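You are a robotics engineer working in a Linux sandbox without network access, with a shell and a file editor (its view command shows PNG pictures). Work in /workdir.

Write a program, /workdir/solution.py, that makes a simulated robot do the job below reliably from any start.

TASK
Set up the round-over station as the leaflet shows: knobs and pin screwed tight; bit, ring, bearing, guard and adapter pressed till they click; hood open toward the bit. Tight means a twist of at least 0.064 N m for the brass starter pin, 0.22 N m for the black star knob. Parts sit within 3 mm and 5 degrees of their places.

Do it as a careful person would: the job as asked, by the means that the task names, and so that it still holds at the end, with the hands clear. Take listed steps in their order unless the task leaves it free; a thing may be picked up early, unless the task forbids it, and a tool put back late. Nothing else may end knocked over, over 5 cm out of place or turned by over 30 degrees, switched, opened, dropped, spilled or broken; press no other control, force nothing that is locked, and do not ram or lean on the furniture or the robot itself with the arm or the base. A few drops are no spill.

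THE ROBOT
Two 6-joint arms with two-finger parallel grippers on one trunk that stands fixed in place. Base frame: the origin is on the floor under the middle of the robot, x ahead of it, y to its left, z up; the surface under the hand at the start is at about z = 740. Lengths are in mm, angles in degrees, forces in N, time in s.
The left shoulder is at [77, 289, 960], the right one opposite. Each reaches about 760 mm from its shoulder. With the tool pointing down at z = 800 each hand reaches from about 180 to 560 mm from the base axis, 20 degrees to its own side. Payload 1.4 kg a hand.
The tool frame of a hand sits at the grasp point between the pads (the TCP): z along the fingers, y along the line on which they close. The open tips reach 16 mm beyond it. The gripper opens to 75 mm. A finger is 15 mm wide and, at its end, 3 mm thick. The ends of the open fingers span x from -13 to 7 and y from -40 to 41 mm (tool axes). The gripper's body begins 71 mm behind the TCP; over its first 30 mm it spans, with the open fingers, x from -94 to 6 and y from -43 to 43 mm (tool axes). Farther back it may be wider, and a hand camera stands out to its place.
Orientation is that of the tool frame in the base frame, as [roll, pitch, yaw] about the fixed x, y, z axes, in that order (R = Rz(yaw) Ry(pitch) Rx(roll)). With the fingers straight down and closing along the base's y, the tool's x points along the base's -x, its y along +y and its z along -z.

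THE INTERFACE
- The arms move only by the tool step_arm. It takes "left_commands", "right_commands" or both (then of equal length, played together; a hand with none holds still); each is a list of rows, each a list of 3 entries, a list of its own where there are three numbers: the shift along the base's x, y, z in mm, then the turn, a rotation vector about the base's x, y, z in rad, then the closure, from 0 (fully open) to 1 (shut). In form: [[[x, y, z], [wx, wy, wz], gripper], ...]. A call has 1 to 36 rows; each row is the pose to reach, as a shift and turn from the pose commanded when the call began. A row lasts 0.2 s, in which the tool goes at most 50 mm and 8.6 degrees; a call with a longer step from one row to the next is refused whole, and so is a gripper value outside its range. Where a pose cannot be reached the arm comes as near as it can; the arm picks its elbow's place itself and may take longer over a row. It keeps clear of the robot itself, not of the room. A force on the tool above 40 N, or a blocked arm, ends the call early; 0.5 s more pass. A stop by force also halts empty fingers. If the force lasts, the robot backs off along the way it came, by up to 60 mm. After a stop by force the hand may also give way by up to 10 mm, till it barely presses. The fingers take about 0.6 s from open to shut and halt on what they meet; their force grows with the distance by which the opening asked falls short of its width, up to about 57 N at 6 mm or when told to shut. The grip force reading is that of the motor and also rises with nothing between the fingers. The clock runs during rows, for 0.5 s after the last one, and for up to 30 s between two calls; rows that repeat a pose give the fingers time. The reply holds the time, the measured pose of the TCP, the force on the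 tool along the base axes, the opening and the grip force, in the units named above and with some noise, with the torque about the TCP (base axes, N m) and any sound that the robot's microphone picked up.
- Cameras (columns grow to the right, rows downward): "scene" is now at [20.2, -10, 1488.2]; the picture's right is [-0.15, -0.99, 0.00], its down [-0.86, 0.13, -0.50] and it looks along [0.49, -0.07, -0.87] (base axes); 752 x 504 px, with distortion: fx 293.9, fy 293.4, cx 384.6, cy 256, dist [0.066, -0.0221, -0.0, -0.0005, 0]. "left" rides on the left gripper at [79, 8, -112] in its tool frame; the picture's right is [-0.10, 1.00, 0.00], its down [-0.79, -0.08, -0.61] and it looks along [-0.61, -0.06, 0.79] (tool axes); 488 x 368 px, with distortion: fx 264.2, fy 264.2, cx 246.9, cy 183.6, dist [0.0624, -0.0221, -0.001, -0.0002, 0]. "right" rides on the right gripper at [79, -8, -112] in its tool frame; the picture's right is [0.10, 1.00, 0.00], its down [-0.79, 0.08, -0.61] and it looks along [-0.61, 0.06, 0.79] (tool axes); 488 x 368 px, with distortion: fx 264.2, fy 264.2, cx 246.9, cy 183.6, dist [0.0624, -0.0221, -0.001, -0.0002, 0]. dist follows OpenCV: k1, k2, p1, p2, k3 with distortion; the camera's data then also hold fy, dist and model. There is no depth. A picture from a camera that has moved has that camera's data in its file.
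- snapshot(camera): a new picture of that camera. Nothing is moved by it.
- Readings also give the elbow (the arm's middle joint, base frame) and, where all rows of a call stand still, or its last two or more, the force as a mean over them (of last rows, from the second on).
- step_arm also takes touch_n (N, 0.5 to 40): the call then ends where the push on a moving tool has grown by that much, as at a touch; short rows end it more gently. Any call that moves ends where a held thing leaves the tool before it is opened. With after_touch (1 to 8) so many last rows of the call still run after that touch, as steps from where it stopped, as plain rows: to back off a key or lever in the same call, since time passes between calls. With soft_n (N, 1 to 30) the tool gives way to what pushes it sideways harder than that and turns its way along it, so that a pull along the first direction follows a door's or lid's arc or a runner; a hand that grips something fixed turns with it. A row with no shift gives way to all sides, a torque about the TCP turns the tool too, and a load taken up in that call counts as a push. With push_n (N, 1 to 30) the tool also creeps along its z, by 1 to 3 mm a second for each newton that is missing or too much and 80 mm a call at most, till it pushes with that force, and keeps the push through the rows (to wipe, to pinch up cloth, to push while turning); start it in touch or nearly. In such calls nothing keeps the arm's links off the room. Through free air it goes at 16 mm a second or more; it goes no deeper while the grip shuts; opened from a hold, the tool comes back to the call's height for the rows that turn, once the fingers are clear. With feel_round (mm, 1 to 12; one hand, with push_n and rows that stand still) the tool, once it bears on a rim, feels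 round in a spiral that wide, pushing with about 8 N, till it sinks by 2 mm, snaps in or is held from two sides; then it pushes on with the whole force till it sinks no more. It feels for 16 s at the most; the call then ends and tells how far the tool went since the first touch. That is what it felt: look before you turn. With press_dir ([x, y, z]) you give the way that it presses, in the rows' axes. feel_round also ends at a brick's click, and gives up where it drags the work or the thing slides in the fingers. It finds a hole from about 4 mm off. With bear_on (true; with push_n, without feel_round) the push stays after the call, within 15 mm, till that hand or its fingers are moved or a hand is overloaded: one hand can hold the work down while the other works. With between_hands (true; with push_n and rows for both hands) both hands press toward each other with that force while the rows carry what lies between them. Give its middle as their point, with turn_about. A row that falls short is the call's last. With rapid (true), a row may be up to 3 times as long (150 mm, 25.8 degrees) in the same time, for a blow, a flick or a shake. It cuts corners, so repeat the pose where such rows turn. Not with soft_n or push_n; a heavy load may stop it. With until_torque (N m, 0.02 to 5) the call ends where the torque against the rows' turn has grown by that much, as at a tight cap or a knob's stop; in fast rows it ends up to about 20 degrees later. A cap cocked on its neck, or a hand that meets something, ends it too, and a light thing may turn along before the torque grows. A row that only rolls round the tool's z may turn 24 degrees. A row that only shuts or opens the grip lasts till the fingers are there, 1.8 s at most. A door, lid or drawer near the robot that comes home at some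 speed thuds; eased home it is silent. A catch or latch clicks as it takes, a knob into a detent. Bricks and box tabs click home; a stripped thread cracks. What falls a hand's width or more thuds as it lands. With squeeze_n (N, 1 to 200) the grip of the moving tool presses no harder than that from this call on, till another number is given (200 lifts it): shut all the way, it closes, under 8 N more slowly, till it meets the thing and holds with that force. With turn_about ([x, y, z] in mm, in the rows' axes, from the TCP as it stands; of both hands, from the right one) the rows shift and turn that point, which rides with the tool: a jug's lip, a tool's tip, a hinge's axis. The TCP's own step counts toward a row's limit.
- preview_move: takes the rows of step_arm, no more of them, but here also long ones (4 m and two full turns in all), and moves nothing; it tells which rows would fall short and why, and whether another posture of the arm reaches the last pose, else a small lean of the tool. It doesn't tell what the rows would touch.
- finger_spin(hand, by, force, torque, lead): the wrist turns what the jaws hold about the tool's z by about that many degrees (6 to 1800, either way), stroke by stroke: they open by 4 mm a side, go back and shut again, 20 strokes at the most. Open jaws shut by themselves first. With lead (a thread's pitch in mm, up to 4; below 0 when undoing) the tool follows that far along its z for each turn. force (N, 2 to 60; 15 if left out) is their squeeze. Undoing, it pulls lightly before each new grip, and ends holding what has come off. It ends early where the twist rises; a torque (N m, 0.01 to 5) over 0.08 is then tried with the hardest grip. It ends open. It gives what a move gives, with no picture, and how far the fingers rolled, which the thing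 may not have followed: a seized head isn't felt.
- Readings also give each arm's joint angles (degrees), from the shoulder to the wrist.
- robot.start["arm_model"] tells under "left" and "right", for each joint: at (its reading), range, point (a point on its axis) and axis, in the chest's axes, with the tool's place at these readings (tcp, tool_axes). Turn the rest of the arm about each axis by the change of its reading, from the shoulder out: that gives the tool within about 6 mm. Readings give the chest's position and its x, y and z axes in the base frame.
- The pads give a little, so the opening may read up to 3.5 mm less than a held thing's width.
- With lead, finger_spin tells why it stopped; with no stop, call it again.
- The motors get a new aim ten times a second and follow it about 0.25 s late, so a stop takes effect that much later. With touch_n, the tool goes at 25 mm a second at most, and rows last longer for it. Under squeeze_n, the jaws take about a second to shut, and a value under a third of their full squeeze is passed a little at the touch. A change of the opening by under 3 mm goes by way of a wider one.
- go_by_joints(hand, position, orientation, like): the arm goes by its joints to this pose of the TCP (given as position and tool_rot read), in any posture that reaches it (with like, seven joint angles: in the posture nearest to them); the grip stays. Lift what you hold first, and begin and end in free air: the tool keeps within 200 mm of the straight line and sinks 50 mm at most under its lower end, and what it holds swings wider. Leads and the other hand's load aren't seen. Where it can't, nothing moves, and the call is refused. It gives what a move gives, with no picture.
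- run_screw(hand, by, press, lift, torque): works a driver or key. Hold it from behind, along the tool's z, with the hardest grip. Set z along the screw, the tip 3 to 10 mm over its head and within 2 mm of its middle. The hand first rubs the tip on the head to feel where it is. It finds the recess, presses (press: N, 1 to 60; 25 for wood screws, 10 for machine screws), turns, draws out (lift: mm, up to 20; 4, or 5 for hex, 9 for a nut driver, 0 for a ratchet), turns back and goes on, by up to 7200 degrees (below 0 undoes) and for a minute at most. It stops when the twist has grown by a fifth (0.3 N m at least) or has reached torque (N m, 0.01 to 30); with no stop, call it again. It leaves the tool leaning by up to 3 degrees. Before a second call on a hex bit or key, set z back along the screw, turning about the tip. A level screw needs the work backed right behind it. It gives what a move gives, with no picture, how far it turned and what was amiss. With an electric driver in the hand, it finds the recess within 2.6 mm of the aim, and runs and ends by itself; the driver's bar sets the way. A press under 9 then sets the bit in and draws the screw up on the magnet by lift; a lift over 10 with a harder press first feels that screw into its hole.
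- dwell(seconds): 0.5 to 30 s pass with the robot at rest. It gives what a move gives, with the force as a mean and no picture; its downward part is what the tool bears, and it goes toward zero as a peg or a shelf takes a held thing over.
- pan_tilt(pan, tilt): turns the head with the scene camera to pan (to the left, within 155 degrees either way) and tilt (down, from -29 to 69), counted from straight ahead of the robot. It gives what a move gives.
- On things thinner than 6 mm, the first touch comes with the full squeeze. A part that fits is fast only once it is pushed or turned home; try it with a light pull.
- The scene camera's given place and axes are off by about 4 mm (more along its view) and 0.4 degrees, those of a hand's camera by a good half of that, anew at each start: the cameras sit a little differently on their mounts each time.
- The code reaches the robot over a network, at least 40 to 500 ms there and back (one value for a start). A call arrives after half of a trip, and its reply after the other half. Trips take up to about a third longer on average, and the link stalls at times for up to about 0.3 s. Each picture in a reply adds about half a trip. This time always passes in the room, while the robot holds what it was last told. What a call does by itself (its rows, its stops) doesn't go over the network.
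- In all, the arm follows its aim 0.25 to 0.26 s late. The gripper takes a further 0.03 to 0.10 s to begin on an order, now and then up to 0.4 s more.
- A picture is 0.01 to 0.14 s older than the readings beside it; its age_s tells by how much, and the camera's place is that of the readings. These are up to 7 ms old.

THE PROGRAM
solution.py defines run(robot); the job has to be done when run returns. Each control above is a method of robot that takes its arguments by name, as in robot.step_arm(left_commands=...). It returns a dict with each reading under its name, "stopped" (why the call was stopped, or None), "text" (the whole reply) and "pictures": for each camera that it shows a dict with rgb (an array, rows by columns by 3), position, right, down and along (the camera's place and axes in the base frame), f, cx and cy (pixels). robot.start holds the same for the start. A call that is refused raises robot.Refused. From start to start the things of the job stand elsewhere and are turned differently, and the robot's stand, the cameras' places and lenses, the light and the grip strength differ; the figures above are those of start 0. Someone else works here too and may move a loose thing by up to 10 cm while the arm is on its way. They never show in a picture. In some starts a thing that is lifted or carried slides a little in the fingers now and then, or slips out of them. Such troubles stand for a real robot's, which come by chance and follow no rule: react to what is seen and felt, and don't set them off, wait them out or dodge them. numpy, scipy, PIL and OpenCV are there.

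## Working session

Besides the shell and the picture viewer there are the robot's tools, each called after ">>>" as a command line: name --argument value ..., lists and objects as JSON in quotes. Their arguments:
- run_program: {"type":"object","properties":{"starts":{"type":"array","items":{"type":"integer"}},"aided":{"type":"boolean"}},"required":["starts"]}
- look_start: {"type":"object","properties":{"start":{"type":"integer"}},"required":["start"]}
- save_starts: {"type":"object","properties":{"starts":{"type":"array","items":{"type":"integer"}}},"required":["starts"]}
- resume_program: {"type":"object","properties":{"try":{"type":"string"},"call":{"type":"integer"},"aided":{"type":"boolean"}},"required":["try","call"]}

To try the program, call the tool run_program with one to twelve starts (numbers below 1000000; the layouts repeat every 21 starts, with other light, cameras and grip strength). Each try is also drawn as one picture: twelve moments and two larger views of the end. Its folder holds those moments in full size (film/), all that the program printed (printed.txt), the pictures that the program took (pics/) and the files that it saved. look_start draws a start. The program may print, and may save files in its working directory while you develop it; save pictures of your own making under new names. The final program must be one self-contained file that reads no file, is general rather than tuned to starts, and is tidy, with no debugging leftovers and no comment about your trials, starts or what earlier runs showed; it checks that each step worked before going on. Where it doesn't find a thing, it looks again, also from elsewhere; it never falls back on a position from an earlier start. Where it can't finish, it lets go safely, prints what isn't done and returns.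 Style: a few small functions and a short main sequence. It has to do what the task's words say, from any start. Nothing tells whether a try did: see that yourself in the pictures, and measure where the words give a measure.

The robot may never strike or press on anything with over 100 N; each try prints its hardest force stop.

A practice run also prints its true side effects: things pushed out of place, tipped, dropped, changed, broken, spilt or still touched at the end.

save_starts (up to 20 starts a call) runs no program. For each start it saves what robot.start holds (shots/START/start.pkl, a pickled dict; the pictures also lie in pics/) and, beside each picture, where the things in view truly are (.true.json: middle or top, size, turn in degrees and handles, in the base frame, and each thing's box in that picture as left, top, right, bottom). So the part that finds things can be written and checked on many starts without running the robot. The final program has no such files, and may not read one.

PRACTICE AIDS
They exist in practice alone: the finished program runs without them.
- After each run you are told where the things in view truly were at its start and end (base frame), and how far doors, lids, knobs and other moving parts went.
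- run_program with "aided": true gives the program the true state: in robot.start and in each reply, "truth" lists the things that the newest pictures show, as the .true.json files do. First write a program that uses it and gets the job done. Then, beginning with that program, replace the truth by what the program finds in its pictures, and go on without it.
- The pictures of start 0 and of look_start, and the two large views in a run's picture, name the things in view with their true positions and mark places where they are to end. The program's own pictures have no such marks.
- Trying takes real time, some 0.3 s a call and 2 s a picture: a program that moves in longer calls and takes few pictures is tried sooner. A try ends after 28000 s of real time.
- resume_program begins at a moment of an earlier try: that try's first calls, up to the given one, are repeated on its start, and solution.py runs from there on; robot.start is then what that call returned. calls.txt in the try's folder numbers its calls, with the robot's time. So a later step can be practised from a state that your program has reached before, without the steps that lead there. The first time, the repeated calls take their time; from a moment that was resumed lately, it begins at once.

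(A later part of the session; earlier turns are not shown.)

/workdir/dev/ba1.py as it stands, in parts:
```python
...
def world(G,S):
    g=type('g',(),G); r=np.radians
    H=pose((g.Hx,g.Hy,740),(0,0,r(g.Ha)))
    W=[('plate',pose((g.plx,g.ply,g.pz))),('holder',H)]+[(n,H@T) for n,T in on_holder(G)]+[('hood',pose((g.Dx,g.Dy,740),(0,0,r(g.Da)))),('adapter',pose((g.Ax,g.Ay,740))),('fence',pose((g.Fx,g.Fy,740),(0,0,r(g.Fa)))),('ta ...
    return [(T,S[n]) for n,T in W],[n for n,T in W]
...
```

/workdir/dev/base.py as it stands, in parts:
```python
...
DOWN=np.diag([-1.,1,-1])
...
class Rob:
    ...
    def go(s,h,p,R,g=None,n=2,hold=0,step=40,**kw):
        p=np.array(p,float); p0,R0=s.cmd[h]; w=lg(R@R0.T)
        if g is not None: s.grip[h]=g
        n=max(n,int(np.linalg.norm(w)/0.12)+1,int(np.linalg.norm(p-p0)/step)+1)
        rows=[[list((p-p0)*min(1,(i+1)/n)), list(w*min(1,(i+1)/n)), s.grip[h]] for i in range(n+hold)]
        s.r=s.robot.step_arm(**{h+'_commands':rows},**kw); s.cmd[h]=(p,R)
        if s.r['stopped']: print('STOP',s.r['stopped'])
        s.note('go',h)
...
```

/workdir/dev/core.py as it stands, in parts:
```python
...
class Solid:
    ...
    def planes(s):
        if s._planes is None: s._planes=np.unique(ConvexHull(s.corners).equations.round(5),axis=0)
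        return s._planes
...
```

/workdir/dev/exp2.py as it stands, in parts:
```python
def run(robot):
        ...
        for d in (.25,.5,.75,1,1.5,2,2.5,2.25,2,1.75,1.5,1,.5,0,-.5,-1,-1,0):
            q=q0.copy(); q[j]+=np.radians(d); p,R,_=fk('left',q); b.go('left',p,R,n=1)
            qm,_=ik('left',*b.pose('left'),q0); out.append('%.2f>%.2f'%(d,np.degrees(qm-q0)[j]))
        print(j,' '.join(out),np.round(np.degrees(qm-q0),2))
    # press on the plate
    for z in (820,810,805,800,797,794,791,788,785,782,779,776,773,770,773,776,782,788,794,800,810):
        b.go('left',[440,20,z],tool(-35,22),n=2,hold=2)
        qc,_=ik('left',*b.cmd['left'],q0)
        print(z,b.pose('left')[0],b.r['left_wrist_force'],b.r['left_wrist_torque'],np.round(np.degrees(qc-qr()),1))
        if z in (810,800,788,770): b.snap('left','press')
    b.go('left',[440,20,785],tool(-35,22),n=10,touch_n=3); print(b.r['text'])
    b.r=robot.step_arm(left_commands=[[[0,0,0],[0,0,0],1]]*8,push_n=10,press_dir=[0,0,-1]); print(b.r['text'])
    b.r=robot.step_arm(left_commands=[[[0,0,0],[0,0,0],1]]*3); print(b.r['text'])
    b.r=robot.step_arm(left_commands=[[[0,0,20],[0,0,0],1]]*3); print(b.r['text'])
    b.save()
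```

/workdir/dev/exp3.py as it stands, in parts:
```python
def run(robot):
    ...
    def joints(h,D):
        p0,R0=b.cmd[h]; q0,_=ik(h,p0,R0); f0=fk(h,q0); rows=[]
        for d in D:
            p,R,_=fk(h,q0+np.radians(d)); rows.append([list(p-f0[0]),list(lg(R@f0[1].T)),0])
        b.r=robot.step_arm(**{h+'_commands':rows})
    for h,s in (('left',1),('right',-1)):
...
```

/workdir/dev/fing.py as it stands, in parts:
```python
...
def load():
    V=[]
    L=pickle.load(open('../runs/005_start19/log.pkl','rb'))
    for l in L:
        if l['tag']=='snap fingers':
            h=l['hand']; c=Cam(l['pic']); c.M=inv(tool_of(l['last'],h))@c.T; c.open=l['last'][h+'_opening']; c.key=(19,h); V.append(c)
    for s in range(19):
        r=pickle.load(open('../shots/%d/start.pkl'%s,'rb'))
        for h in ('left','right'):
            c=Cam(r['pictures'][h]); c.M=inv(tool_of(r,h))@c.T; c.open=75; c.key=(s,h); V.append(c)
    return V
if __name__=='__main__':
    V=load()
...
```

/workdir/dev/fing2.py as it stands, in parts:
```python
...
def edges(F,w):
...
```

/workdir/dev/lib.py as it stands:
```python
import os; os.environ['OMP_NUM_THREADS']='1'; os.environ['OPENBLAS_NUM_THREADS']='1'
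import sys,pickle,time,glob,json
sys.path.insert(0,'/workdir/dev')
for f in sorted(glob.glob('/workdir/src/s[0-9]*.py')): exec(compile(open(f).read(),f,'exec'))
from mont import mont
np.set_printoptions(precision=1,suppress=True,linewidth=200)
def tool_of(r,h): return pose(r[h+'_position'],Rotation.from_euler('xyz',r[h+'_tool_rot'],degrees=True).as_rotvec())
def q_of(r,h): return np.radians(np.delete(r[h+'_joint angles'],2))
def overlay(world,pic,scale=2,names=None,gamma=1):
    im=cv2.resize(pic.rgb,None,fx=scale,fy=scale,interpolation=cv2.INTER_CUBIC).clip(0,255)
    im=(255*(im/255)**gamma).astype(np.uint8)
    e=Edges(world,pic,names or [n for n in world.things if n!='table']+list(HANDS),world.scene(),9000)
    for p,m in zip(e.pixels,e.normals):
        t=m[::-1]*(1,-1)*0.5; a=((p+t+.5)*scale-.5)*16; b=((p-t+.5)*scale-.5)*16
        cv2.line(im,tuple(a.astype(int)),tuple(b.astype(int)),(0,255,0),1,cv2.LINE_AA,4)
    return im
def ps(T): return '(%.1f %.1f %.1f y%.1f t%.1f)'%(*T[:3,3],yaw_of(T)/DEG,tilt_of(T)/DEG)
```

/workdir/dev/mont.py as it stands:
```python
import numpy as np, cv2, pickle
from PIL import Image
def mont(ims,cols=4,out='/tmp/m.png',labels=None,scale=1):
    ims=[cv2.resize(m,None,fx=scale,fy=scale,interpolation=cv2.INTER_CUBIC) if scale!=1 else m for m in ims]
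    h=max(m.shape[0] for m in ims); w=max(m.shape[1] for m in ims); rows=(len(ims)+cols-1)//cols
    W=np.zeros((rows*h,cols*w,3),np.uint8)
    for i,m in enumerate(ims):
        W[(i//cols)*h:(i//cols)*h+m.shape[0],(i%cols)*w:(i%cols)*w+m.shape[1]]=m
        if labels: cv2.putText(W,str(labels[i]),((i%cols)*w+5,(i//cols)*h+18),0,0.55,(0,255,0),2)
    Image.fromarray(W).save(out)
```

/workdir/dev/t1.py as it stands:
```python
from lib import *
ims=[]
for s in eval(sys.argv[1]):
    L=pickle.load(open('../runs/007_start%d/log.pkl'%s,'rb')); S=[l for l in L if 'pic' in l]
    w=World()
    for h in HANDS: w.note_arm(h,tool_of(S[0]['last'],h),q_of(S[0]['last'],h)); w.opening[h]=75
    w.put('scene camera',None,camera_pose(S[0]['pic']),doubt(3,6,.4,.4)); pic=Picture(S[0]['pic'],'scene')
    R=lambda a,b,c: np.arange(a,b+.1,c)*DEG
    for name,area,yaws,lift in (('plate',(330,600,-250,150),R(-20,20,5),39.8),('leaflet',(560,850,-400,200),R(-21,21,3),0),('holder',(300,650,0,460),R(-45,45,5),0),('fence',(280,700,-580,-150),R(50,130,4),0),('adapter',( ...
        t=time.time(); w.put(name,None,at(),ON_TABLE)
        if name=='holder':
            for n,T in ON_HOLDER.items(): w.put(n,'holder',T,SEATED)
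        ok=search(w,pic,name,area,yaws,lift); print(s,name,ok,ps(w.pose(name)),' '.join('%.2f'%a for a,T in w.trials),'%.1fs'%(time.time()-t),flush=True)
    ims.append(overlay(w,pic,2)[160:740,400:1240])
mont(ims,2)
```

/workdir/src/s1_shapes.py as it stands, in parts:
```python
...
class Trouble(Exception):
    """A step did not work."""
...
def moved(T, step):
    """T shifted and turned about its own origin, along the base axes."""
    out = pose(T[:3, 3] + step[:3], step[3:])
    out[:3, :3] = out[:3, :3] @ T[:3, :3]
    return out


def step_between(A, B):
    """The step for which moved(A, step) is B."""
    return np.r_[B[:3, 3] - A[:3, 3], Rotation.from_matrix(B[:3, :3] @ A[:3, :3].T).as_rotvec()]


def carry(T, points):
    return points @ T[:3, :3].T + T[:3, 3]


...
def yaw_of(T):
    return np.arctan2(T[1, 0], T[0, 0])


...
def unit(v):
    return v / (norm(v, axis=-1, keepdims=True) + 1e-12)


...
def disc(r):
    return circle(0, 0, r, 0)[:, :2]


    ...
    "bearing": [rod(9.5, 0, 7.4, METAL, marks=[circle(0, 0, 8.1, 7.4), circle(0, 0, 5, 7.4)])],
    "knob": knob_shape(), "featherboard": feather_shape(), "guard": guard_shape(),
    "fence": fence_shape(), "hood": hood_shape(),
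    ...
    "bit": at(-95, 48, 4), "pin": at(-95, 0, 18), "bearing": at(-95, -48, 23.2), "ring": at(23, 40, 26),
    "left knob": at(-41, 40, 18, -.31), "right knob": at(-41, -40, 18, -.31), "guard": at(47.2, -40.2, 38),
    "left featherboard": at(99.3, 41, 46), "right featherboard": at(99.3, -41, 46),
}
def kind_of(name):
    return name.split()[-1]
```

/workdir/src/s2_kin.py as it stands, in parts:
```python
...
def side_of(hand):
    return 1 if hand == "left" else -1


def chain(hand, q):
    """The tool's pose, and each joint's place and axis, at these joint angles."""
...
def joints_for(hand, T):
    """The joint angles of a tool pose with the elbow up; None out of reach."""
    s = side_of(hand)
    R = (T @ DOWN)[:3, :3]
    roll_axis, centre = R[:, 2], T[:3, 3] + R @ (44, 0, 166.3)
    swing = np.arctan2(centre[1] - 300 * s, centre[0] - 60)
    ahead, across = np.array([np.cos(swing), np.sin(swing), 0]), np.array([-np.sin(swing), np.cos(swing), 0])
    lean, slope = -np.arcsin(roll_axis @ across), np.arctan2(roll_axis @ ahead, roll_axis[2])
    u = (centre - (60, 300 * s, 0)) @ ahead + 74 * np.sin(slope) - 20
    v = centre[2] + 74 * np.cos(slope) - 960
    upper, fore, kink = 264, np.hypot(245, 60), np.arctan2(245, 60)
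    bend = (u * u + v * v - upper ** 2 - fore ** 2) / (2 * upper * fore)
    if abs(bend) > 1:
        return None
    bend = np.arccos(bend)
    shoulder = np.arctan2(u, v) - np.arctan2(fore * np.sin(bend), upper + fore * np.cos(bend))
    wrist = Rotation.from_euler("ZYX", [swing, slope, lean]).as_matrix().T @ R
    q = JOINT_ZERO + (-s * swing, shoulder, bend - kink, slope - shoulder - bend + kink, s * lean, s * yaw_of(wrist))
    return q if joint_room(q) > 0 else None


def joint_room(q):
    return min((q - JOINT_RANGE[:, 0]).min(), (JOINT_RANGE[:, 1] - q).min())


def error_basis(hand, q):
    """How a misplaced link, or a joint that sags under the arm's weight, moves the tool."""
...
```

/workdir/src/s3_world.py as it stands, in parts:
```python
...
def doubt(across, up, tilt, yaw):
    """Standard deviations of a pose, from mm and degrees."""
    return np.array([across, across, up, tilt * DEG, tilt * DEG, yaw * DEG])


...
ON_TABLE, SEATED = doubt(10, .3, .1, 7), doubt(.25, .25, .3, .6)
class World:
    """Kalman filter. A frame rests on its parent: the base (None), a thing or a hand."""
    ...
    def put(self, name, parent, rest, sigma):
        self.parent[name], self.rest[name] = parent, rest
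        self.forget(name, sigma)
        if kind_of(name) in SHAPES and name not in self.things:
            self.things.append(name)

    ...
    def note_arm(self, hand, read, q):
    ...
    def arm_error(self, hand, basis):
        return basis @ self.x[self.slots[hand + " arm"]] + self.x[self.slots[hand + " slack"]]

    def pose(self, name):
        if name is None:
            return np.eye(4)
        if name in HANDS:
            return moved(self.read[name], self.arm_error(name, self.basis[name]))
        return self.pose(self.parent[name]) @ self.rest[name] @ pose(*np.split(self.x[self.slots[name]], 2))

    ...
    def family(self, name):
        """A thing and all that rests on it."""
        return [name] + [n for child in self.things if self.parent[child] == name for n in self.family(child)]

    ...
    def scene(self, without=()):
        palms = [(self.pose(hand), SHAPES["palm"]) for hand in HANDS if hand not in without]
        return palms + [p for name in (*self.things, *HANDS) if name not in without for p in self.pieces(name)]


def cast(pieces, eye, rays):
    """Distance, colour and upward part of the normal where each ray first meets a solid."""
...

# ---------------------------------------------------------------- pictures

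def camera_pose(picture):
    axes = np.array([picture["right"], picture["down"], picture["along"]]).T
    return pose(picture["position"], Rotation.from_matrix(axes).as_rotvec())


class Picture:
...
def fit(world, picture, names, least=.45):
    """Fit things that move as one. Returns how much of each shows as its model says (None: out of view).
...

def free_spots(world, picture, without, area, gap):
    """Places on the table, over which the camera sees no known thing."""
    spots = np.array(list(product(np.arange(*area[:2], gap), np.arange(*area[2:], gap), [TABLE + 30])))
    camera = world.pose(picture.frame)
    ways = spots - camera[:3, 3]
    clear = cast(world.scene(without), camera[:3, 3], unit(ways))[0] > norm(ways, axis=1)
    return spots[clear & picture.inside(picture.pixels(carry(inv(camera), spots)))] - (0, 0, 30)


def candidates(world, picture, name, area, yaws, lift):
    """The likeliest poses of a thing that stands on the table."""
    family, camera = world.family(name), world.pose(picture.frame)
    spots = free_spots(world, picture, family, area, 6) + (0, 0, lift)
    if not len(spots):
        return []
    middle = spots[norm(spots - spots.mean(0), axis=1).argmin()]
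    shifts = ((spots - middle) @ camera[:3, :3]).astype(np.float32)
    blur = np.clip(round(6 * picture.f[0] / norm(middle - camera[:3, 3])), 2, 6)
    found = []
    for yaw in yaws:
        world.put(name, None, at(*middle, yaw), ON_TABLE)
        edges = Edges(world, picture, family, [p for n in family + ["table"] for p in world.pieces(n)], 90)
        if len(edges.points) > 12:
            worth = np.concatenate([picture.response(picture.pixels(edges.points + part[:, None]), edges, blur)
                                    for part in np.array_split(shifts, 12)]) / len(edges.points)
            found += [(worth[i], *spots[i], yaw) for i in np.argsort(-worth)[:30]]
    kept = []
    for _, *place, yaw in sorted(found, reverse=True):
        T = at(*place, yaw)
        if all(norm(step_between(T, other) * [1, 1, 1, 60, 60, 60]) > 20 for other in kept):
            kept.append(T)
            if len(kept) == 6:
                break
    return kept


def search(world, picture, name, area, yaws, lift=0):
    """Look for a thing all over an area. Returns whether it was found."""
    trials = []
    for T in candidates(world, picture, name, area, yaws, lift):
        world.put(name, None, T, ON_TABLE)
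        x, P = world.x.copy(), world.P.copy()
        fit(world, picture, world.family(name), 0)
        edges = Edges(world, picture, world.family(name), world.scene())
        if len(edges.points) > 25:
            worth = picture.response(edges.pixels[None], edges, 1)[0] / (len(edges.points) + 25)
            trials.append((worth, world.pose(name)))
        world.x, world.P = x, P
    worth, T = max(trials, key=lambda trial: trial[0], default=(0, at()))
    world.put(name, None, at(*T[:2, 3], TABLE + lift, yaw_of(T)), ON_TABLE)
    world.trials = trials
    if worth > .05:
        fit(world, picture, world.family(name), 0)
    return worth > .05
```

View /tmp/m.png

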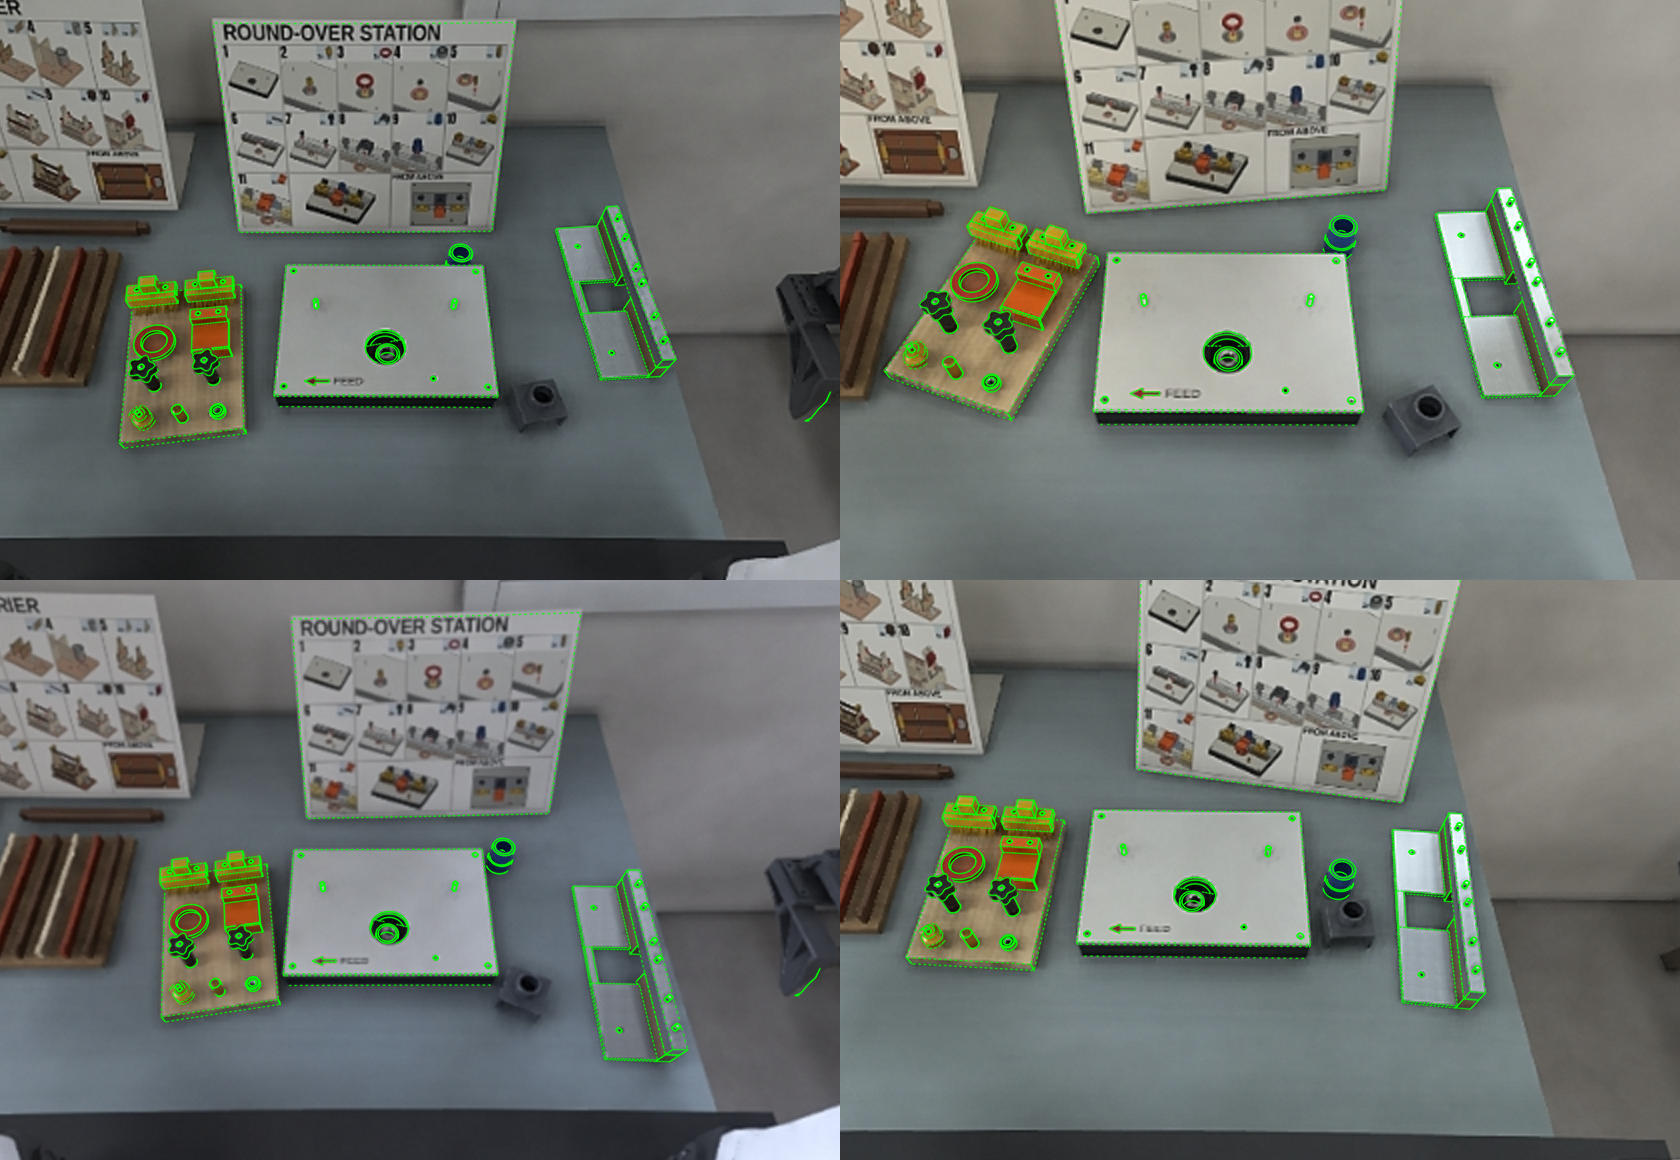

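```bash
cd /workdir/src; python3 - <<'EOF'
s=open('s3_world.py').read()
s=s.replace('''# ---------------------------------------------------------------- pictures
''','''def clearance(pieces, points):
    """How far each point stays from the solids at least, up to 40 mm."""
    gaps = np.full(len(points), 40.0)
    for T, solids in pieces:
        local = carry(inv(T), points)
        for solid in solids:
            k = np.flatnonzero(((local - solid.middle) ** 2).sum(1) < (solid.radius + 40) ** 2)
            gaps[k] = np.minimum(gaps[k], (local[k] @ solid.planes[:, :3].T + solid.planes[:, 3]).max(1))
    return gaps


# ---------------------------------------------------------------- pictures
''')
s=s.replace('''    """Places on the table, over which the camera sees no known thing."""''','''    """Places on the table that no known thing takes up or hides."""''')
s=s.replace('''    clear = cast(world.scene(without), camera[:3, 3], unit(ways))[0] > norm(ways, axis=1)
''','''    others = world.scene(without)
    clear = (cast(others, camera[:3, 3], unit(ways))[0] > norm(ways, axis=1)) & (clearance(others, spots) > 10)
''')
open('s3_world.py','w').write(s)
EOF
cd ../dev; (python3 t1.py "[0,1,2,3]" | grep -E "hood|adap" > /tmp/a.txt &  python3 t1.py "[5,7,12,15]" | grep -E "hood|adap|fence" > /tmp/b.txt; wait); cat /tmp/a.txt /tmp/b.txt
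```

```text
0 adapter True (606.4 -138.6 740.0 y0.0 t0.0) 0.44 0.18 0.43 0.07 0.9s
0 hood True (361.5 -226.7 740.0 y-79.5 t0.0) 0.26 0.22 0.21 0.27 0.19 0.20 3.9s
1 adapter True (549.4 -335.0 740.0 y-0.0 t0.0) 0.46 0.46 0.46 0.20 0.17 1.0s
1 hood True (508.1 -304.4 740.0 y-0.2 t0.0) 0.21 0.15 0.23 0.22 0.23 0.05 3.9s
2 adapter True (547.5 -306.2 740.0 y-0.0 t0.0) 0.48 0.48 0.16 0.22 0.8s
2 hood True (361.5 -212.0 740.0 y-159.6 t0.0) 0.28 0.22 0.25 0.29 0.29 0.27 4.2s
3 adapter True (623.4 -172.8 740.0 y0.0 t0.0) 0.44 0.22 0.22 0.12 1.1s
3 hood True (361.1 -240.2 740.0 y25.7 t0.0) 0.32 0.30 0.30 0.30 0.32 0.31 4.2s
5 fence True (393.5 -340.2 740.0 y88.5 t0.0) 0.23 0.12 0.12 0.23 0.23 0.23 3.6s
5 adapter True (582.8 -207.4 740.0 y-0.0 t0.0) 0.45 0.45 0.18 0.7s
5 hood True (340.6 -212.4 740.0 y154.1 t0.0) 0.30 0.31 0.29 0.20 0.28 0.31 3.9s
7 fence True (440.3 -442.9 740.0 y91.8 t0.0) 0.36 0.36 0.36 0.36 0.36 0.36 3.4s
7 adapter True (575.1 -333.0 740.0 y0.0 t0.0) 0.50 0.50 0.50 0.23 1.0s
7 hood True (280.3 -239.3 740.0 y-82.2 t0.0) 0.32 0.35 0.38 0.38 0.32 0.24 4.2s
12 fence True (483.1 -286.2 740.0 y84.6 t0.0) 0.35 0.35 0.35 0.24 0.35 0.35 4.1s
12 adapter True (523.4 -182.4 740.0 y0.0 t0.0) 0.43 0.18 0.00 0.09 0.13 0.13 1.2s
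12 hood True (453.3 -187.7 740.0 y-87.9 t0.0) 0.22 0.18 0.21 0.22 0.29 0.25 4.1s
15 fence True (519.8 -463.1 740.0 y91.1 t0.0) 0.34 0.34 0.06 0.12 0.34 0.34 3.9s
15 adapter True (556.5 -345.9 740.0 y-0.2 t0.0) 0.52 0.52 0.52 0.15 0.20 1.1s
15 hood True (549.0 -340.7 740.0 y29.9 t0.0) 0.30 0.25 0.23 0.21 0.26 0.07 3.8s
```

```bash
cd /workdir/dev; python3 -c "
from mont import *
S=(0,1,2,3,5,7,12,15,)
ims=[]
for s in S:
    L=pickle.load(open('../runs/007_start%d/log.pkl'%s,'rb'))
    ims.append([l['pic']['rgb'] for l in L if 'pic' in l][1][::-1,::-1].copy())
mont(ims,4,'/tmp/m.png',S,1)
"
```

```text
(no output)
```

View /tmp/m.png

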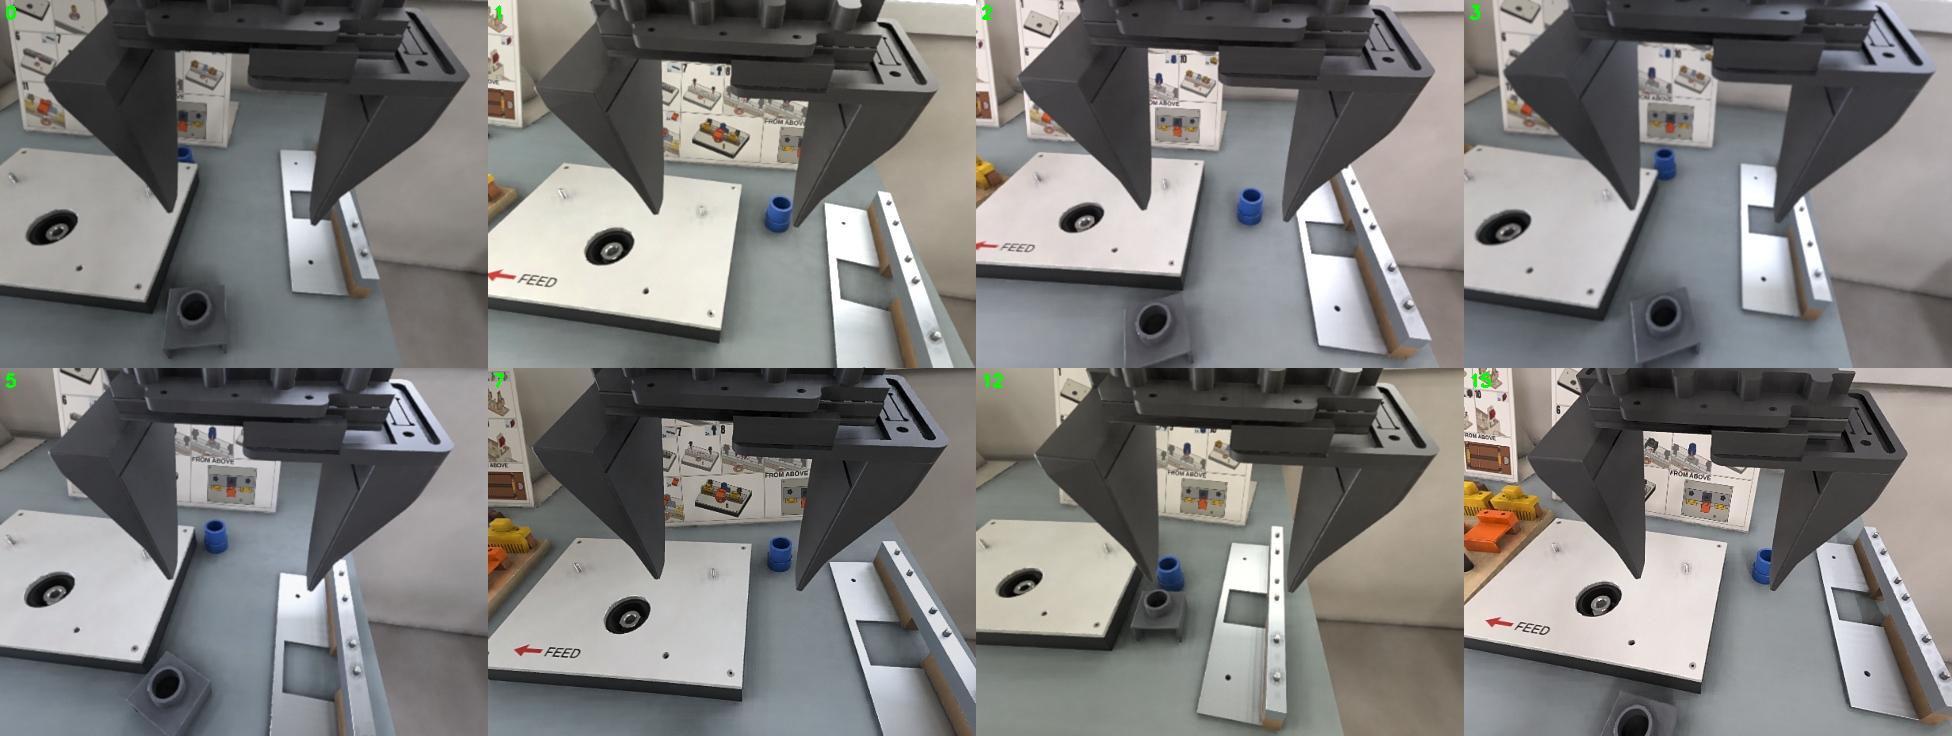

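```bash
cd /workdir/src; python3 - <<'EOF'
s=open('s3_world.py').read()
s=s.replace('''def free_spots(world, picture, without, area, gap):
    """Places on the table that no known thing takes up or hides."""
    spots = np.array(list(product(np.arange(*area[:2], gap), np.arange(*area[2:], gap), [TABLE + 30])))
''','''def free_spots(world, picture, name, area):
    """Places on the table with room for a thing, that no other thing hides."""
    spots = np.array(list(product(np.arange(*area[:2], 6), np.arange(*area[2:], 6), [TABLE + 30])))
    corners = np.vstack([solid.corners[:, :2] for solid in SHAPES[kind_of(name)]])
    room = min(*corners.max(0), *-corners.min(0), 30) - 4
''')
s=s.replace('''    others = world.scene(without)
    clear = (cast(others, camera[:3, 3], unit(ways))[0] > norm(ways, axis=1)) & (clearance(others, spots) > 10)
''','''    others = world.scene(["table", *world.family(name)])
    clear = (cast(others, camera[:3, 3], unit(ways))[0] > norm(ways, axis=1)) & (clearance(others, spots) > room)
''')
s=s.replace("free_spots(world, picture, family, area, 6)","free_spots(world, picture, name, area)")
s=s.replace('''        if len(edges.points) > 25:
            worth =''','''        others = world.scene(["table", *world.family(name)])
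        if len(edges.points) > 25 and clearance(others, carry(world.pose(picture.frame), edges.points)).min() > -5:
            worth =''')
open('s3_world.py','w').write(s)
EOF
cat > s4_motion.py <<'EOF'
# ---------------------------------------------------------------- looking and moving

def tool(x, y, z, yaw=0.0, pitch=0.0):
    """A tool pose; with pitch, the wrist leans back toward the hand's camera."""
    return at(x, y, z, yaw) @ pose(turn=(0, -pitch, 0)) @ DOWN


def raised(T, height):
    return at(z=height) @ T


def between(A, B, share):
    return moved(A, step_between(A, B) * share)


@lru_cache
def hand_points(opening):
    """Points on the outside of the gripper, its camera and the wrist, in the tool frame."""
    points = []
    for side in (-1, 1):
        for solid in FINGERS[side]:
            for share in np.linspace(0, 1, 4, endpoint=False):
                front, back, inner, rear = solid.corners[:4] * (1 - share) + solid.corners[4:] * share
                points += [p + (0, side * opening / 2, 0) for p in (back, inner, *np.linspace(front, rear, 4))]
    half = max(45, opening / 2 + 28)
    points += product(np.linspace(-94, 10, 5), np.linspace(-half, half, 5), (-71, -101))
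    points += product((55, 80, 105), (-30, 0, 30), (-88, -112, -140))
    points += [(x - 44, y, z) for x, y in disc(36)[::10] for z in (-130, -170, -210)]
    return np.array(points)


def thing_points(name):
    return np.vstack([solid.edges[::2, :3] for solid in SHAPES[kind_of(name)]])


def within_reach(hand, T):
    """That pose, or the nearest one toward the arm's foot that the arm reaches."""
    inward = unit(np.array([60, 300 * side_of(hand), T[2, 3]]) - T[:3, 3])
    for back in range(0, 160, 8):
        if joints_for(hand, at(*inward * back) @ T) is not None:
            return at(*inward * back) @ T
    raise Trouble("a place is out of reach")


class Cell:
    """The robot, with what it knows of the room."""

    def __init__(self, robot):
        self.robot, self.world = robot, World()
        self.take(robot.start)
        self.aim, self.closure = dict(self.world.read), dict.fromkeys(HANDS, 0.0)
        for hand in HANDS:
            mount = inv(self.world.read[hand]) @ camera_pose(robot.start["pictures"][hand])
            self.world.put(hand + " camera", hand, mount, doubt(1.3, 2.6, .2, .2))

    def take(self, reply):
        self.reply, self.joints = reply, {}
        for hand in HANDS:
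            turn = Rotation.from_euler("xyz", reply[hand + "_tool_rot"], degrees=True).as_rotvec()
            self.joints[hand] = np.delete(reply[hand + "_joint angles"], 2) * DEG
            self.world.note_arm(hand, pose(reply[hand + "_position"], turn), self.joints[hand])
            self.world.opening[hand] = reply[hand + "_opening"]

    def held(self, hand):
        return [name for name in self.world.things if self.world.parent[name] == hand]

    def force(self, hand):
        return np.array(self.reply.get(hand + "_mean force", self.reply[hand + "_wrist_force"]))

    def snapshot(self, camera):
        data, world = self.robot.snapshot(camera=camera)["pictures"][camera], self.world
        if camera in HANDS:
            world.note_arm(camera, camera_pose(data) @ inv(world.rest[camera + " camera"]), self.joints[camera])
        elif "scene camera" not in world.rest:
            world.put("scene camera", None, camera_pose(data), doubt(3, 6, .4, .4))
        self.picture = Picture(data, camera)
        return self.picture

    def look(self, hand, *wanted):
        """Fit the plate, these things and what the hand holds to a new picture; returns how well each shows."""
        picture, world, shares = self.snapshot(hand), self.world, {}
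        if not self.held(hand) and world.opening[hand] > 30:
            fit(world, picture, [hand])
        for name in ("plate", *wanted, *self.held(hand)):
            while world.parent[name] in world.things:
                name = world.parent[name]
            if name not in shares:
                shares.update(fit(world, picture, world.family(name)))
        return shares

    def send(self, hand, poses, hold=1, **options):
        """Run the hand through these commanded poses. Returns why it stopped early, if it did."""
        poses = list(poses) + [poses[-1]] * hold
        for first in range(0, len(poses), 36):
            part = poses[first:first + 36]
            steps = [step_between(self.aim[hand], T) for T in part]
            rows = [[step[:3].tolist(), step[3:].tolist(), self.closure[hand]] for step in steps]
            self.take(self.robot.step_arm(**{hand + "_commands": rows}, **options))
            stop = self.reply["stopped"] or ("out of reach" if "out of reach" in self.reply["text"] else None)
            self.aim[hand] = self.world.read[hand] if stop or "push_n" in options else part[-1]
            if stop:
                return stop
        return None

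    def shift(self, hand, step, pace=6, hold=1, **options):
        """Move by a step from the commanded pose, at so many mm a row."""
        step = np.pad(np.array(step, float), (0, 6 - len(step)))
        n = int(max(norm(step[:3]) / pace, norm(step[3:]) / (.4 * DEG * pace))) + 1
        return self.send(hand, [moved(self.aim[hand], step * (i + 1) / n) for i in range(n)], hold, **options)

    def jaws(self, hand, opening, **options):
        self.closure[hand] = float(np.clip(1 - opening / 75, 0, 1))
        return self.send(hand, [self.aim[hand]], 2, **options)

    def reading_for(self, hand, T):
        """What the hand's pose reads when it truly is at T."""
        q = joints_for(hand, within_reach(hand, T))
        return moved(T, -self.world.arm_error(hand, error_basis(hand, q)))

    def route(self, hand, goal, height):
        """Commanded poses: up to that height, across by the joints, and down to the goal."""
        ends = [self.aim[hand], self.reading_for(hand, goal)]
        tops = [within_reach(hand, raised(T, max(0, height - T[2, 3]))) for T in ends]
        a, b = (joints_for(hand, T) for T in tops)
        across = []
        for share in np.linspace(0, 1, int(abs(b - a).max() / (2 * DEG)) + 2):
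            T = chain(hand, a + (b - a) * share)[0]
            across.append(raised(T, max(0, between(*tops, share)[2, 3] - T[2, 3])))
        return np.array([between(ends[0], tops[0], share) for share in np.linspace(0, 1, 8)] + across
                        + [between(tops[1], ends[1], share) for share in np.linspace(0, 1, 8)])

    def travel(self, hand, goal, pace=26):
        """Go to a pose through free air, as low as the things on the way allow."""
        world, held = self.world, self.held(hand)
        if norm(step_between(self.aim[hand], world.read[hand]) * [1, 1, 1, 100, 100, 100]) > 6:
            self.aim[hand] = world.read[hand]
        points = np.vstack([hand_points(round(max(world.opening[hand], 75 * (1 - self.closure[hand]))))[::2]]
                           + [carry(inv(world.pose(hand)) @ world.pose(name), thing_points(name)) for name in held])
        obstacles, error = world.scene([hand, *held]), world.pose(hand) @ inv(world.read[hand])
        for height in np.arange(min(goal[2, 3], self.aim[hand][2, 3]), 1030, 14):
            path = self.route(hand, goal, height)
            gaps = clearance(obstacles, np.vstack([carry(error @ T, points) for T in path])).reshape(len(path), -1).min(1)
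            ends = [np.maximum(0, norm(path[:, :2, 3] - T[:2, 3], axis=1) - 10) / 3 for T in (path[0], path[-1])]
            if (gaps > np.minimum(16, np.minimum(gaps[0] + ends[0], gaps[-1] + ends[1]) - 3)).all():
                break
        lengths = [max(norm(step[:3]), norm(step[3:]) / DEG * 4.5) for step in map(step_between, path, path[1:])]
        along = np.r_[0, np.cumsum(lengths)] + np.arange(len(path)) * 1e-6
        time = np.linspace(0, 1, int(1.4 * along[-1] / pace) + 3)[1:]
        marks = np.interp(along[-1] * (time - .4 * np.sin(2 * np.pi * time) / (2 * np.pi)), along, range(len(path)))
        stop = self.send(hand, [between(path[int(m)], path[min(int(m) + 1, len(path) - 1)], m % 1) for m in marks], 4)
        if stop:
            raise Trouble(f"the {hand} hand stopped on its way: {stop}")

    def park(self, hand):
        self.travel(hand, tool(250, 440 * side_of(hand), 1000))

    def miss(self, name, goal):
        return step_between(self.world.pose(name), goal)

    def correct(self, hand, name, goal, gain=1.0, pace=4):
        """Move the hand by what its tool, or the part in it, is off a goal."""
        now = self.world.pose(name)
        change = moved(now, self.miss(name, goal) * gain) @ inv(now)
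        return self.shift(hand, step_between(self.world.pose(hand), change @ self.world.pose(hand)), pace, 2)


# ---------------------------------------------------------------- choosing a grip

class Grip:
    """Where the fingers take a part, in its frame: their width, and how low their tips go."""

    def __init__(self, width, low, yaws, pad=7, x=0, ys=(0,), turns=False):
        self.width, self.low, self.yaws, self.pad, self.x, self.ys = width, low, yaws, pad, x, ys
        self.turns = turns

    def tool_on_part(self, yaw, pitch, y):
        T = tool(self.x, y, 0, yaw, pitch) @ at(-.5 + .36 * self.pad, 0, -16 + .93 * self.pad)
        return raised(T, self.low - carry(T, FINGERS[1][0].corners)[:, 2].min())


ALL_ROUND = np.arange(-180, 180, 12) * DEG
SQUARE = np.array([0, 180]) * DEG
GRIPS = {
    "bit": [Grip(32.4, 23, np.array([-70, -55, -40, 110, 125, 140]) * DEG, 6, turns=True)],
    "ring": [Grip(55.4, 2.5, ALL_ROUND, 2, turns=True)],
    "bearing": [Grip(19, .5, ALL_ROUND, 4, turns=True)],
    "pin": [Grip(13.6, 13, ALL_ROUND, 8, turns=True)],
    "knob": [Grip(32, 39, np.arange(18, 360, 36) * DEG, 9, turns=True)],
    "adapter": [Grip(34.4, 28, ALL_ROUND, 9, turns=True)],
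    "hood": [Grip(31.6, 38, ALL_ROUND, 8)],
    "fence": [Grip(18, 29, SQUARE + 90 * DEG, 11, -50.8, (0, -15, 15, -30, 30))],
    "featherboard": [Grip(22.2, 12, SQUARE, 8), Grip(16.2, 12, SQUARE + 90 * DEG, 8)],
    "guard": [Grip(50, 4, SQUARE, 7), Grip(17.1, 6, SQUARE + 90 * DEG, 6)],
}
PITCHES = np.arange(-20, 51, 5) * DEG


def strain(hand, T, lifts, obstacles, opening):
    """How awkward a tool pose is, with the lifts over it: infinite if out of reach or in collision."""
    joints = [joints_for(hand, raised(T, lift)) for lift in lifts]
    if any(q is None for q in joints):
        return np.inf
    gap = clearance(obstacles, carry(T, hand_points(opening)[24:] if False else hand_points(opening))).min()
    room = min(joint_room(q) for q in joints) / DEG
    return np.inf if gap < -.5 else 6 / (gap + 1.5) + 12 / (room + 2) + .3 * abs(joints[0][4] - np.pi / 2)


def plan_move(world, hand, name, goal):
    """The easiest way for one hand to take a part and set it at a goal: cost, grip, tool on part, part's pose."""
    start, obstacles, best = world.pose(name), world.scene([name, *HANDS]), (np.inf,)
    for grip in GRIPS[kind_of(name)]:
        wide, loose = round(min(75, grip.width + 16)), round(grip.width + 8)
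        for pitch, y in product(PITCHES, grip.ys):
            base = abs(pitch - 8 * DEG) / (12 * DEG) + abs(y) / 30
            if base > best[0]:
                continue
            holds = [grip.tool_on_part(yaw, pitch, y) for yaw in grip.yaws]
            takes = np.array([strain(hand, start @ hold, (0, 45), obstacles, wide) for hold in holds])
            options = [(i, goal) for i in np.flatnonzero(np.isfinite(takes))]
            if grip.turns and options:
                options = [(takes.argmin(), goal @ at(yaw=yaw)) for yaw in ALL_ROUND]
            for i, end in options:
                cost = base + takes[i] + strain(hand, end @ holds[i], (0, 45), obstacles, loose)
                if cost < best[0]:
                    best = (cost, grip, holds[i], end)
    return best


EOF
sed -i 's/hand_points(opening)\[24:\] if False else hand_points(opening)/hand_points(opening)/' s4_motion.py
cat > /workdir/dev/lay.py <<'EOF'
from lib import *
PLATE={s:(440,-28) for s in range(21)}; PLATE.update({s:(440,-128) for s in (1,7,15)}); PLATE.update({s:(490,-78) for s in (2,6,16,17)}); PLATE[12]=(490,22)
def truth(s):
    T={}
    for f in glob.glob('/workdir/shots/%d/pics/*.true.json'%s):
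        for t in json.load(open(f))['things']: T[t['name']]=t
    return T
def world_of(s):
    T=truth(s); w=World(); P=lambda n: at(*T[n]['centre'][:2],740,(T[n]['yaw']+90)*DEG)
    for h in HANDS: w.note_arm(h,tool(250,440*side_of(h),1000),joints_for(h,tool(250,440*side_of(h),1000))); w.opening[h]=75
    w.put('plate',None,at(*PLATE[s],779.8),ON_TABLE); w.put('leaflet',None,at(PLATE[s][0]+240,PLATE[s][1],740),ON_TABLE)
    if 'drilled bit holder' in T: H=P('drilled bit holder')
    else: H=P('red insert ring')@at(-23,-40)
    w.put('holder',None,H,ON_TABLE)
    for n,t in ON_HOLDER.items(): w.put(n,'holder',t,SEATED)
    if 'aluminium fence' in T: w.put('fence',None,P('aluminium fence')@at(17.5),ON_TABLE)
    if 'grey dust hood' in T: w.put('hood',None,P('grey dust hood'),ON_TABLE)
    if 'blue hose adapter' in T: w.put('adapter',None,P('blue hose adapter'),ON_TABLE)
    return w
GOAL={'bit':at(0,0,-25),'ring':at(0,0,-6.4),'bearing':at(0,0,15),'pin':at(-50,-65,0),'fence':at(68,0,0),'left knob':at(68,100,5.7),'right knob':at(68,-100,5.7),'hood':at(54.5,0,0),'adapter':at(54.5,0,35),'left featherboard':at(17.2,92,50),'right featherboard':at(17.2,-92,50),'guard':at(17.2,0,50)}
if __name__=='__main__':
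  for s in eval(sys.argv[1]):
    w=world_of(s); out=[]; t=time.time()
    for n,g in GOAL.items():
        if n not in w.things: out.append(n+' ?'); continue
        G=w.pose('plate')@g; R=[(plan_move(w,h,n,G),h) for h in HANDS]; r,h=min(R,key=lambda r:r[0][0])
        if len(r)==1: out.append(''.join(x[:3] for x in n.split())+' XXX')
        else:
            A,B=w.pose(n)@r[2]@DOWN,r[3]@r[2]@DOWN
            out.append('%s %s p%.0f %.0f>%.0f'%(''.join(x[:3] for x in n.split()),h[0],np.arcsin(A[2,0])/DEG,yaw_of(A)/DEG,yaw_of(B)/DEG))
        w.put(n,'plate',g,SEATED)
    print(s,' | '.join(out),'%.0fs'%(time.time()-t),flush=True)
EOF
cd ../dev; (python3 lay.py "range(0,10)" > /tmp/a.txt 2>&1 &  python3 lay.py "range(10,20)" > /tmp/b.txt 2>&1; wait); cat /tmp/a.txt /tmp/b.txt
```

```text
0 bit XXX | rin XXX | bea l p10 19>-36 | pin l p15 -17>-48 | fen XXX | lefkno l p15 7>-18 | rigkno r p35 43>6 | hoo r p15 12>0 | ada r p20 15>36 | leffea l p10 -83>-90 | rigfea l p40 -83>-90 | gua l p20 7>0 24s
1 bit XXX | rin XXX | bea r p10 80>36 | pin r p20 56>12 | fen r p5 -6>-90 | lefkno l p25 -76>-30 | rigkno r p20 32>6 | hoo r p10 -6>0 | ada r p10 -4>24 | leffea l p20 -94>-90 | rigfea r p50 -4>0 | gua r p35 -4>0 29s
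2 bit XXX | rin XXX | bea r p30 54>36 | pin l p30 -6>-48 | fen r p10 -2>-90 | lefkno l p30 -18>-30 | rigkno r p35 54>6 | hoo r p20 20>0 | ada r p20 1>24 | leffea l p25 -18>0 | rigfea XXX | gua l p40 -18>0 23s
3 bit XXX | rin XXX | bea l p10 -8>-36 | pin l p15 4>-48 | fen XXX | lefkno l p15 -20>-18 | rigkno l p40 -20>-42 | hoo r p15 25>0 | ada r p25 15>36 | leffea l p25 -20>0 | rigfea l p40 -20>0 | gua l p20 -20>0 21s
4 bit XXX | rin XXX | bea l p10 15>-36 | pin l p15 -9>-48 | fen XXX | lefkno l p15 3>-18 | rigkno l p40 3>-42 | hoo r p15 25>12 | adapter ? | leffea l p25 3>0 | rigfea l p40 3>0 | gua l p20 3>0 11s
5 bit XXX | rin XXX | bea l p10 -63>-36 | pin l p15 -15>-48 | fen r p-10 -1>-90 | lefkno l p15 9>-18 | rigkno r p30 45>6 | hoo r p15 -12>12 | ada r p20 54>36 | leffea l p10 -81>-90 | rigfea l p40 -81>-90 | gua l p20 9>0 23s
6 bit XXX | rin XXX | bea r p30 54>36 | pin l p30 -18>-48 | fen r p5 -3>-90 | lefkno l p30 -6>-30 | rigkno r p40 30>6 | hoo r p20 10>12 | ada r p20 93>24 | leffea l p30 -6>0 | rigfea XXX | gua l p40 -6>0 19s
7 bit XXX | rin XXX | bea r p15 26>36 | pin r p25 50>12 | fen r p5 2>-90 | lefkno l p25 -34>-30 | rigkno r p30 38>6 | hoo r p10 8>0 | ada r p15 -2>24 | leffea l p20 2>0 | rigfea XXX | gua l p40 2>0 25s
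8 bit XXX | rin XXX | bea r p15 86>36 | pin l p15 -22>-48 | fen r p-10 -4>-90 | lefkno l p15 -70>-18 | rigkno r p25 38>6 | hoo r p15 8>0 | ada r p15 96>36 | leffea l p10 -88>-90 | rigfea l p40 -88>-90 | gua l p20 2>0 24s
9 bit XXX | rin XXX | bea l p10 9>-36 | pin l p15 -15>-48 | fen XXX | lefkno l p15 -3>-18 | rigkno r p30 69>6 | hoo r p15 -21>0 | ada r p15 10>36 | leffea l p10 -93>-90 | rigfea l p40 -93>-90 | gua l p20 -3>0 25s
10 bit XXX | rin XXX | bea l p10 18>-36 | pin l p15 -6>-48 | fen r p-5 -4>-90 | lefkno l p15 6>-18 | rigkno l p40 6>-42 | hoo r p15 20>12 | ada r p15 91>36 | leffea l p20 6>0 | rigfea l p40 6>0 | gua l p20 6>0 25s
11 bit XXX | rin XXX | bea l p10 -0>-36 | pin l p15 12>-48 | fen r p-5 -5>-90 | lefkno l p15 -12>-18 | rigkno r p35 60>6 | hoo r p15 20>0 | ada r p15 9>36 | leffea l p10 -102>-90 | rigfea l p40 -12>0 | gua l p20 -12>0 26s
12 bit XXX | rin XXX | bea l p15 -3>-36 | pin l p15 -15>-48 | fen XXX | lefkno l p20 -3>-18 | rigkno l p40 -3>-30 | hoo r p30 14>12 | ada r p30 17>36 | leffea l p25 -3>0 | rigfea l p40 -3>0 | gua l p20 -3>0 24s
13 bit XXX | rin XXX | bea l p10 21>-36 | pin l p15 -3>-48 | fen r p-10 -0>-90 | lefkno l p15 9>-18 | rigkno l p40 9>-42 | hoo r p15 -27>0 | ada r p15 1>36 | leffea l p15 9>0 | rigfea l p40 -81>-90 | gua l p20 9>0 23s
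14 bit XXX | rin XXX | bea l p10 12>-36 | pin l p15 -12>-48 | fen XXX | lefkno l p15 0>-18 | rigkno l p40 0>-42 | hoo r p15 -32>0 | ada r p15 10>36 | leffea l p25 0>0 | rigfea l p40 0>0 | gua l p20 0>0 12s
15 bit XXX | rin XXX | bea r p15 29>36 | pin r p20 53>12 | fen r p10 1>-90 | lefkno l p25 -31>-30 | rigkno r p25 41>6 | hoo r p10 -3>0 | ada r p10 -4>24 | leffea l p25 5>0 | rigfea XXX | gua l p40 5>0 23s
16 bit XXX | rin XXX | bea r p25 62>36 | pin l p30 -82>-48 | fen r p5 7>-90 | lefkno l p30 -22>-30 | rigkno r p30 50>6 | hoo r p20 35>0 | ada r p30 15>24 | leffea l p25 -22>0 | rigfea XXX | gua l p40 -22>0 22s
17 bit XXX | rin XXX | bea r p20 50>36 | pin r p25 50>24 | fen XXX | lefkno l p30 -22>-30 | rigkno r p35 50>6 | hoo r p20 -13>12 | adapter ? | leffea l p25 14>0 | rigfea XXX | gua l p40 14>0 18s
18 bit XXX | rin XXX | bea l p10 11>-36 | pin l p15 -13>-48 | fen r p-5 -9>-90 | lefkno l p15 -1>-18 | rigkno l p40 -1>-42 | hoo r p15 29>0 | ada r p15 5>36 | leffea l p20 -1>0 | rigfea l p40 -1>0 | gua l p20 -1>0 21s
19 bit XXX | rin XXX | bea l p10 10>-36 | pin l p15 -14>-48 | fen XXX | lefkno l p15 -2>-18 | rigkno r p30 34>6 | hoo r p15 36>0 | ada r p15 7>36 | leffea l p10 -92>-90 | rigfea l p40 -92>-90 | gua l p20 -2>0 25s
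```

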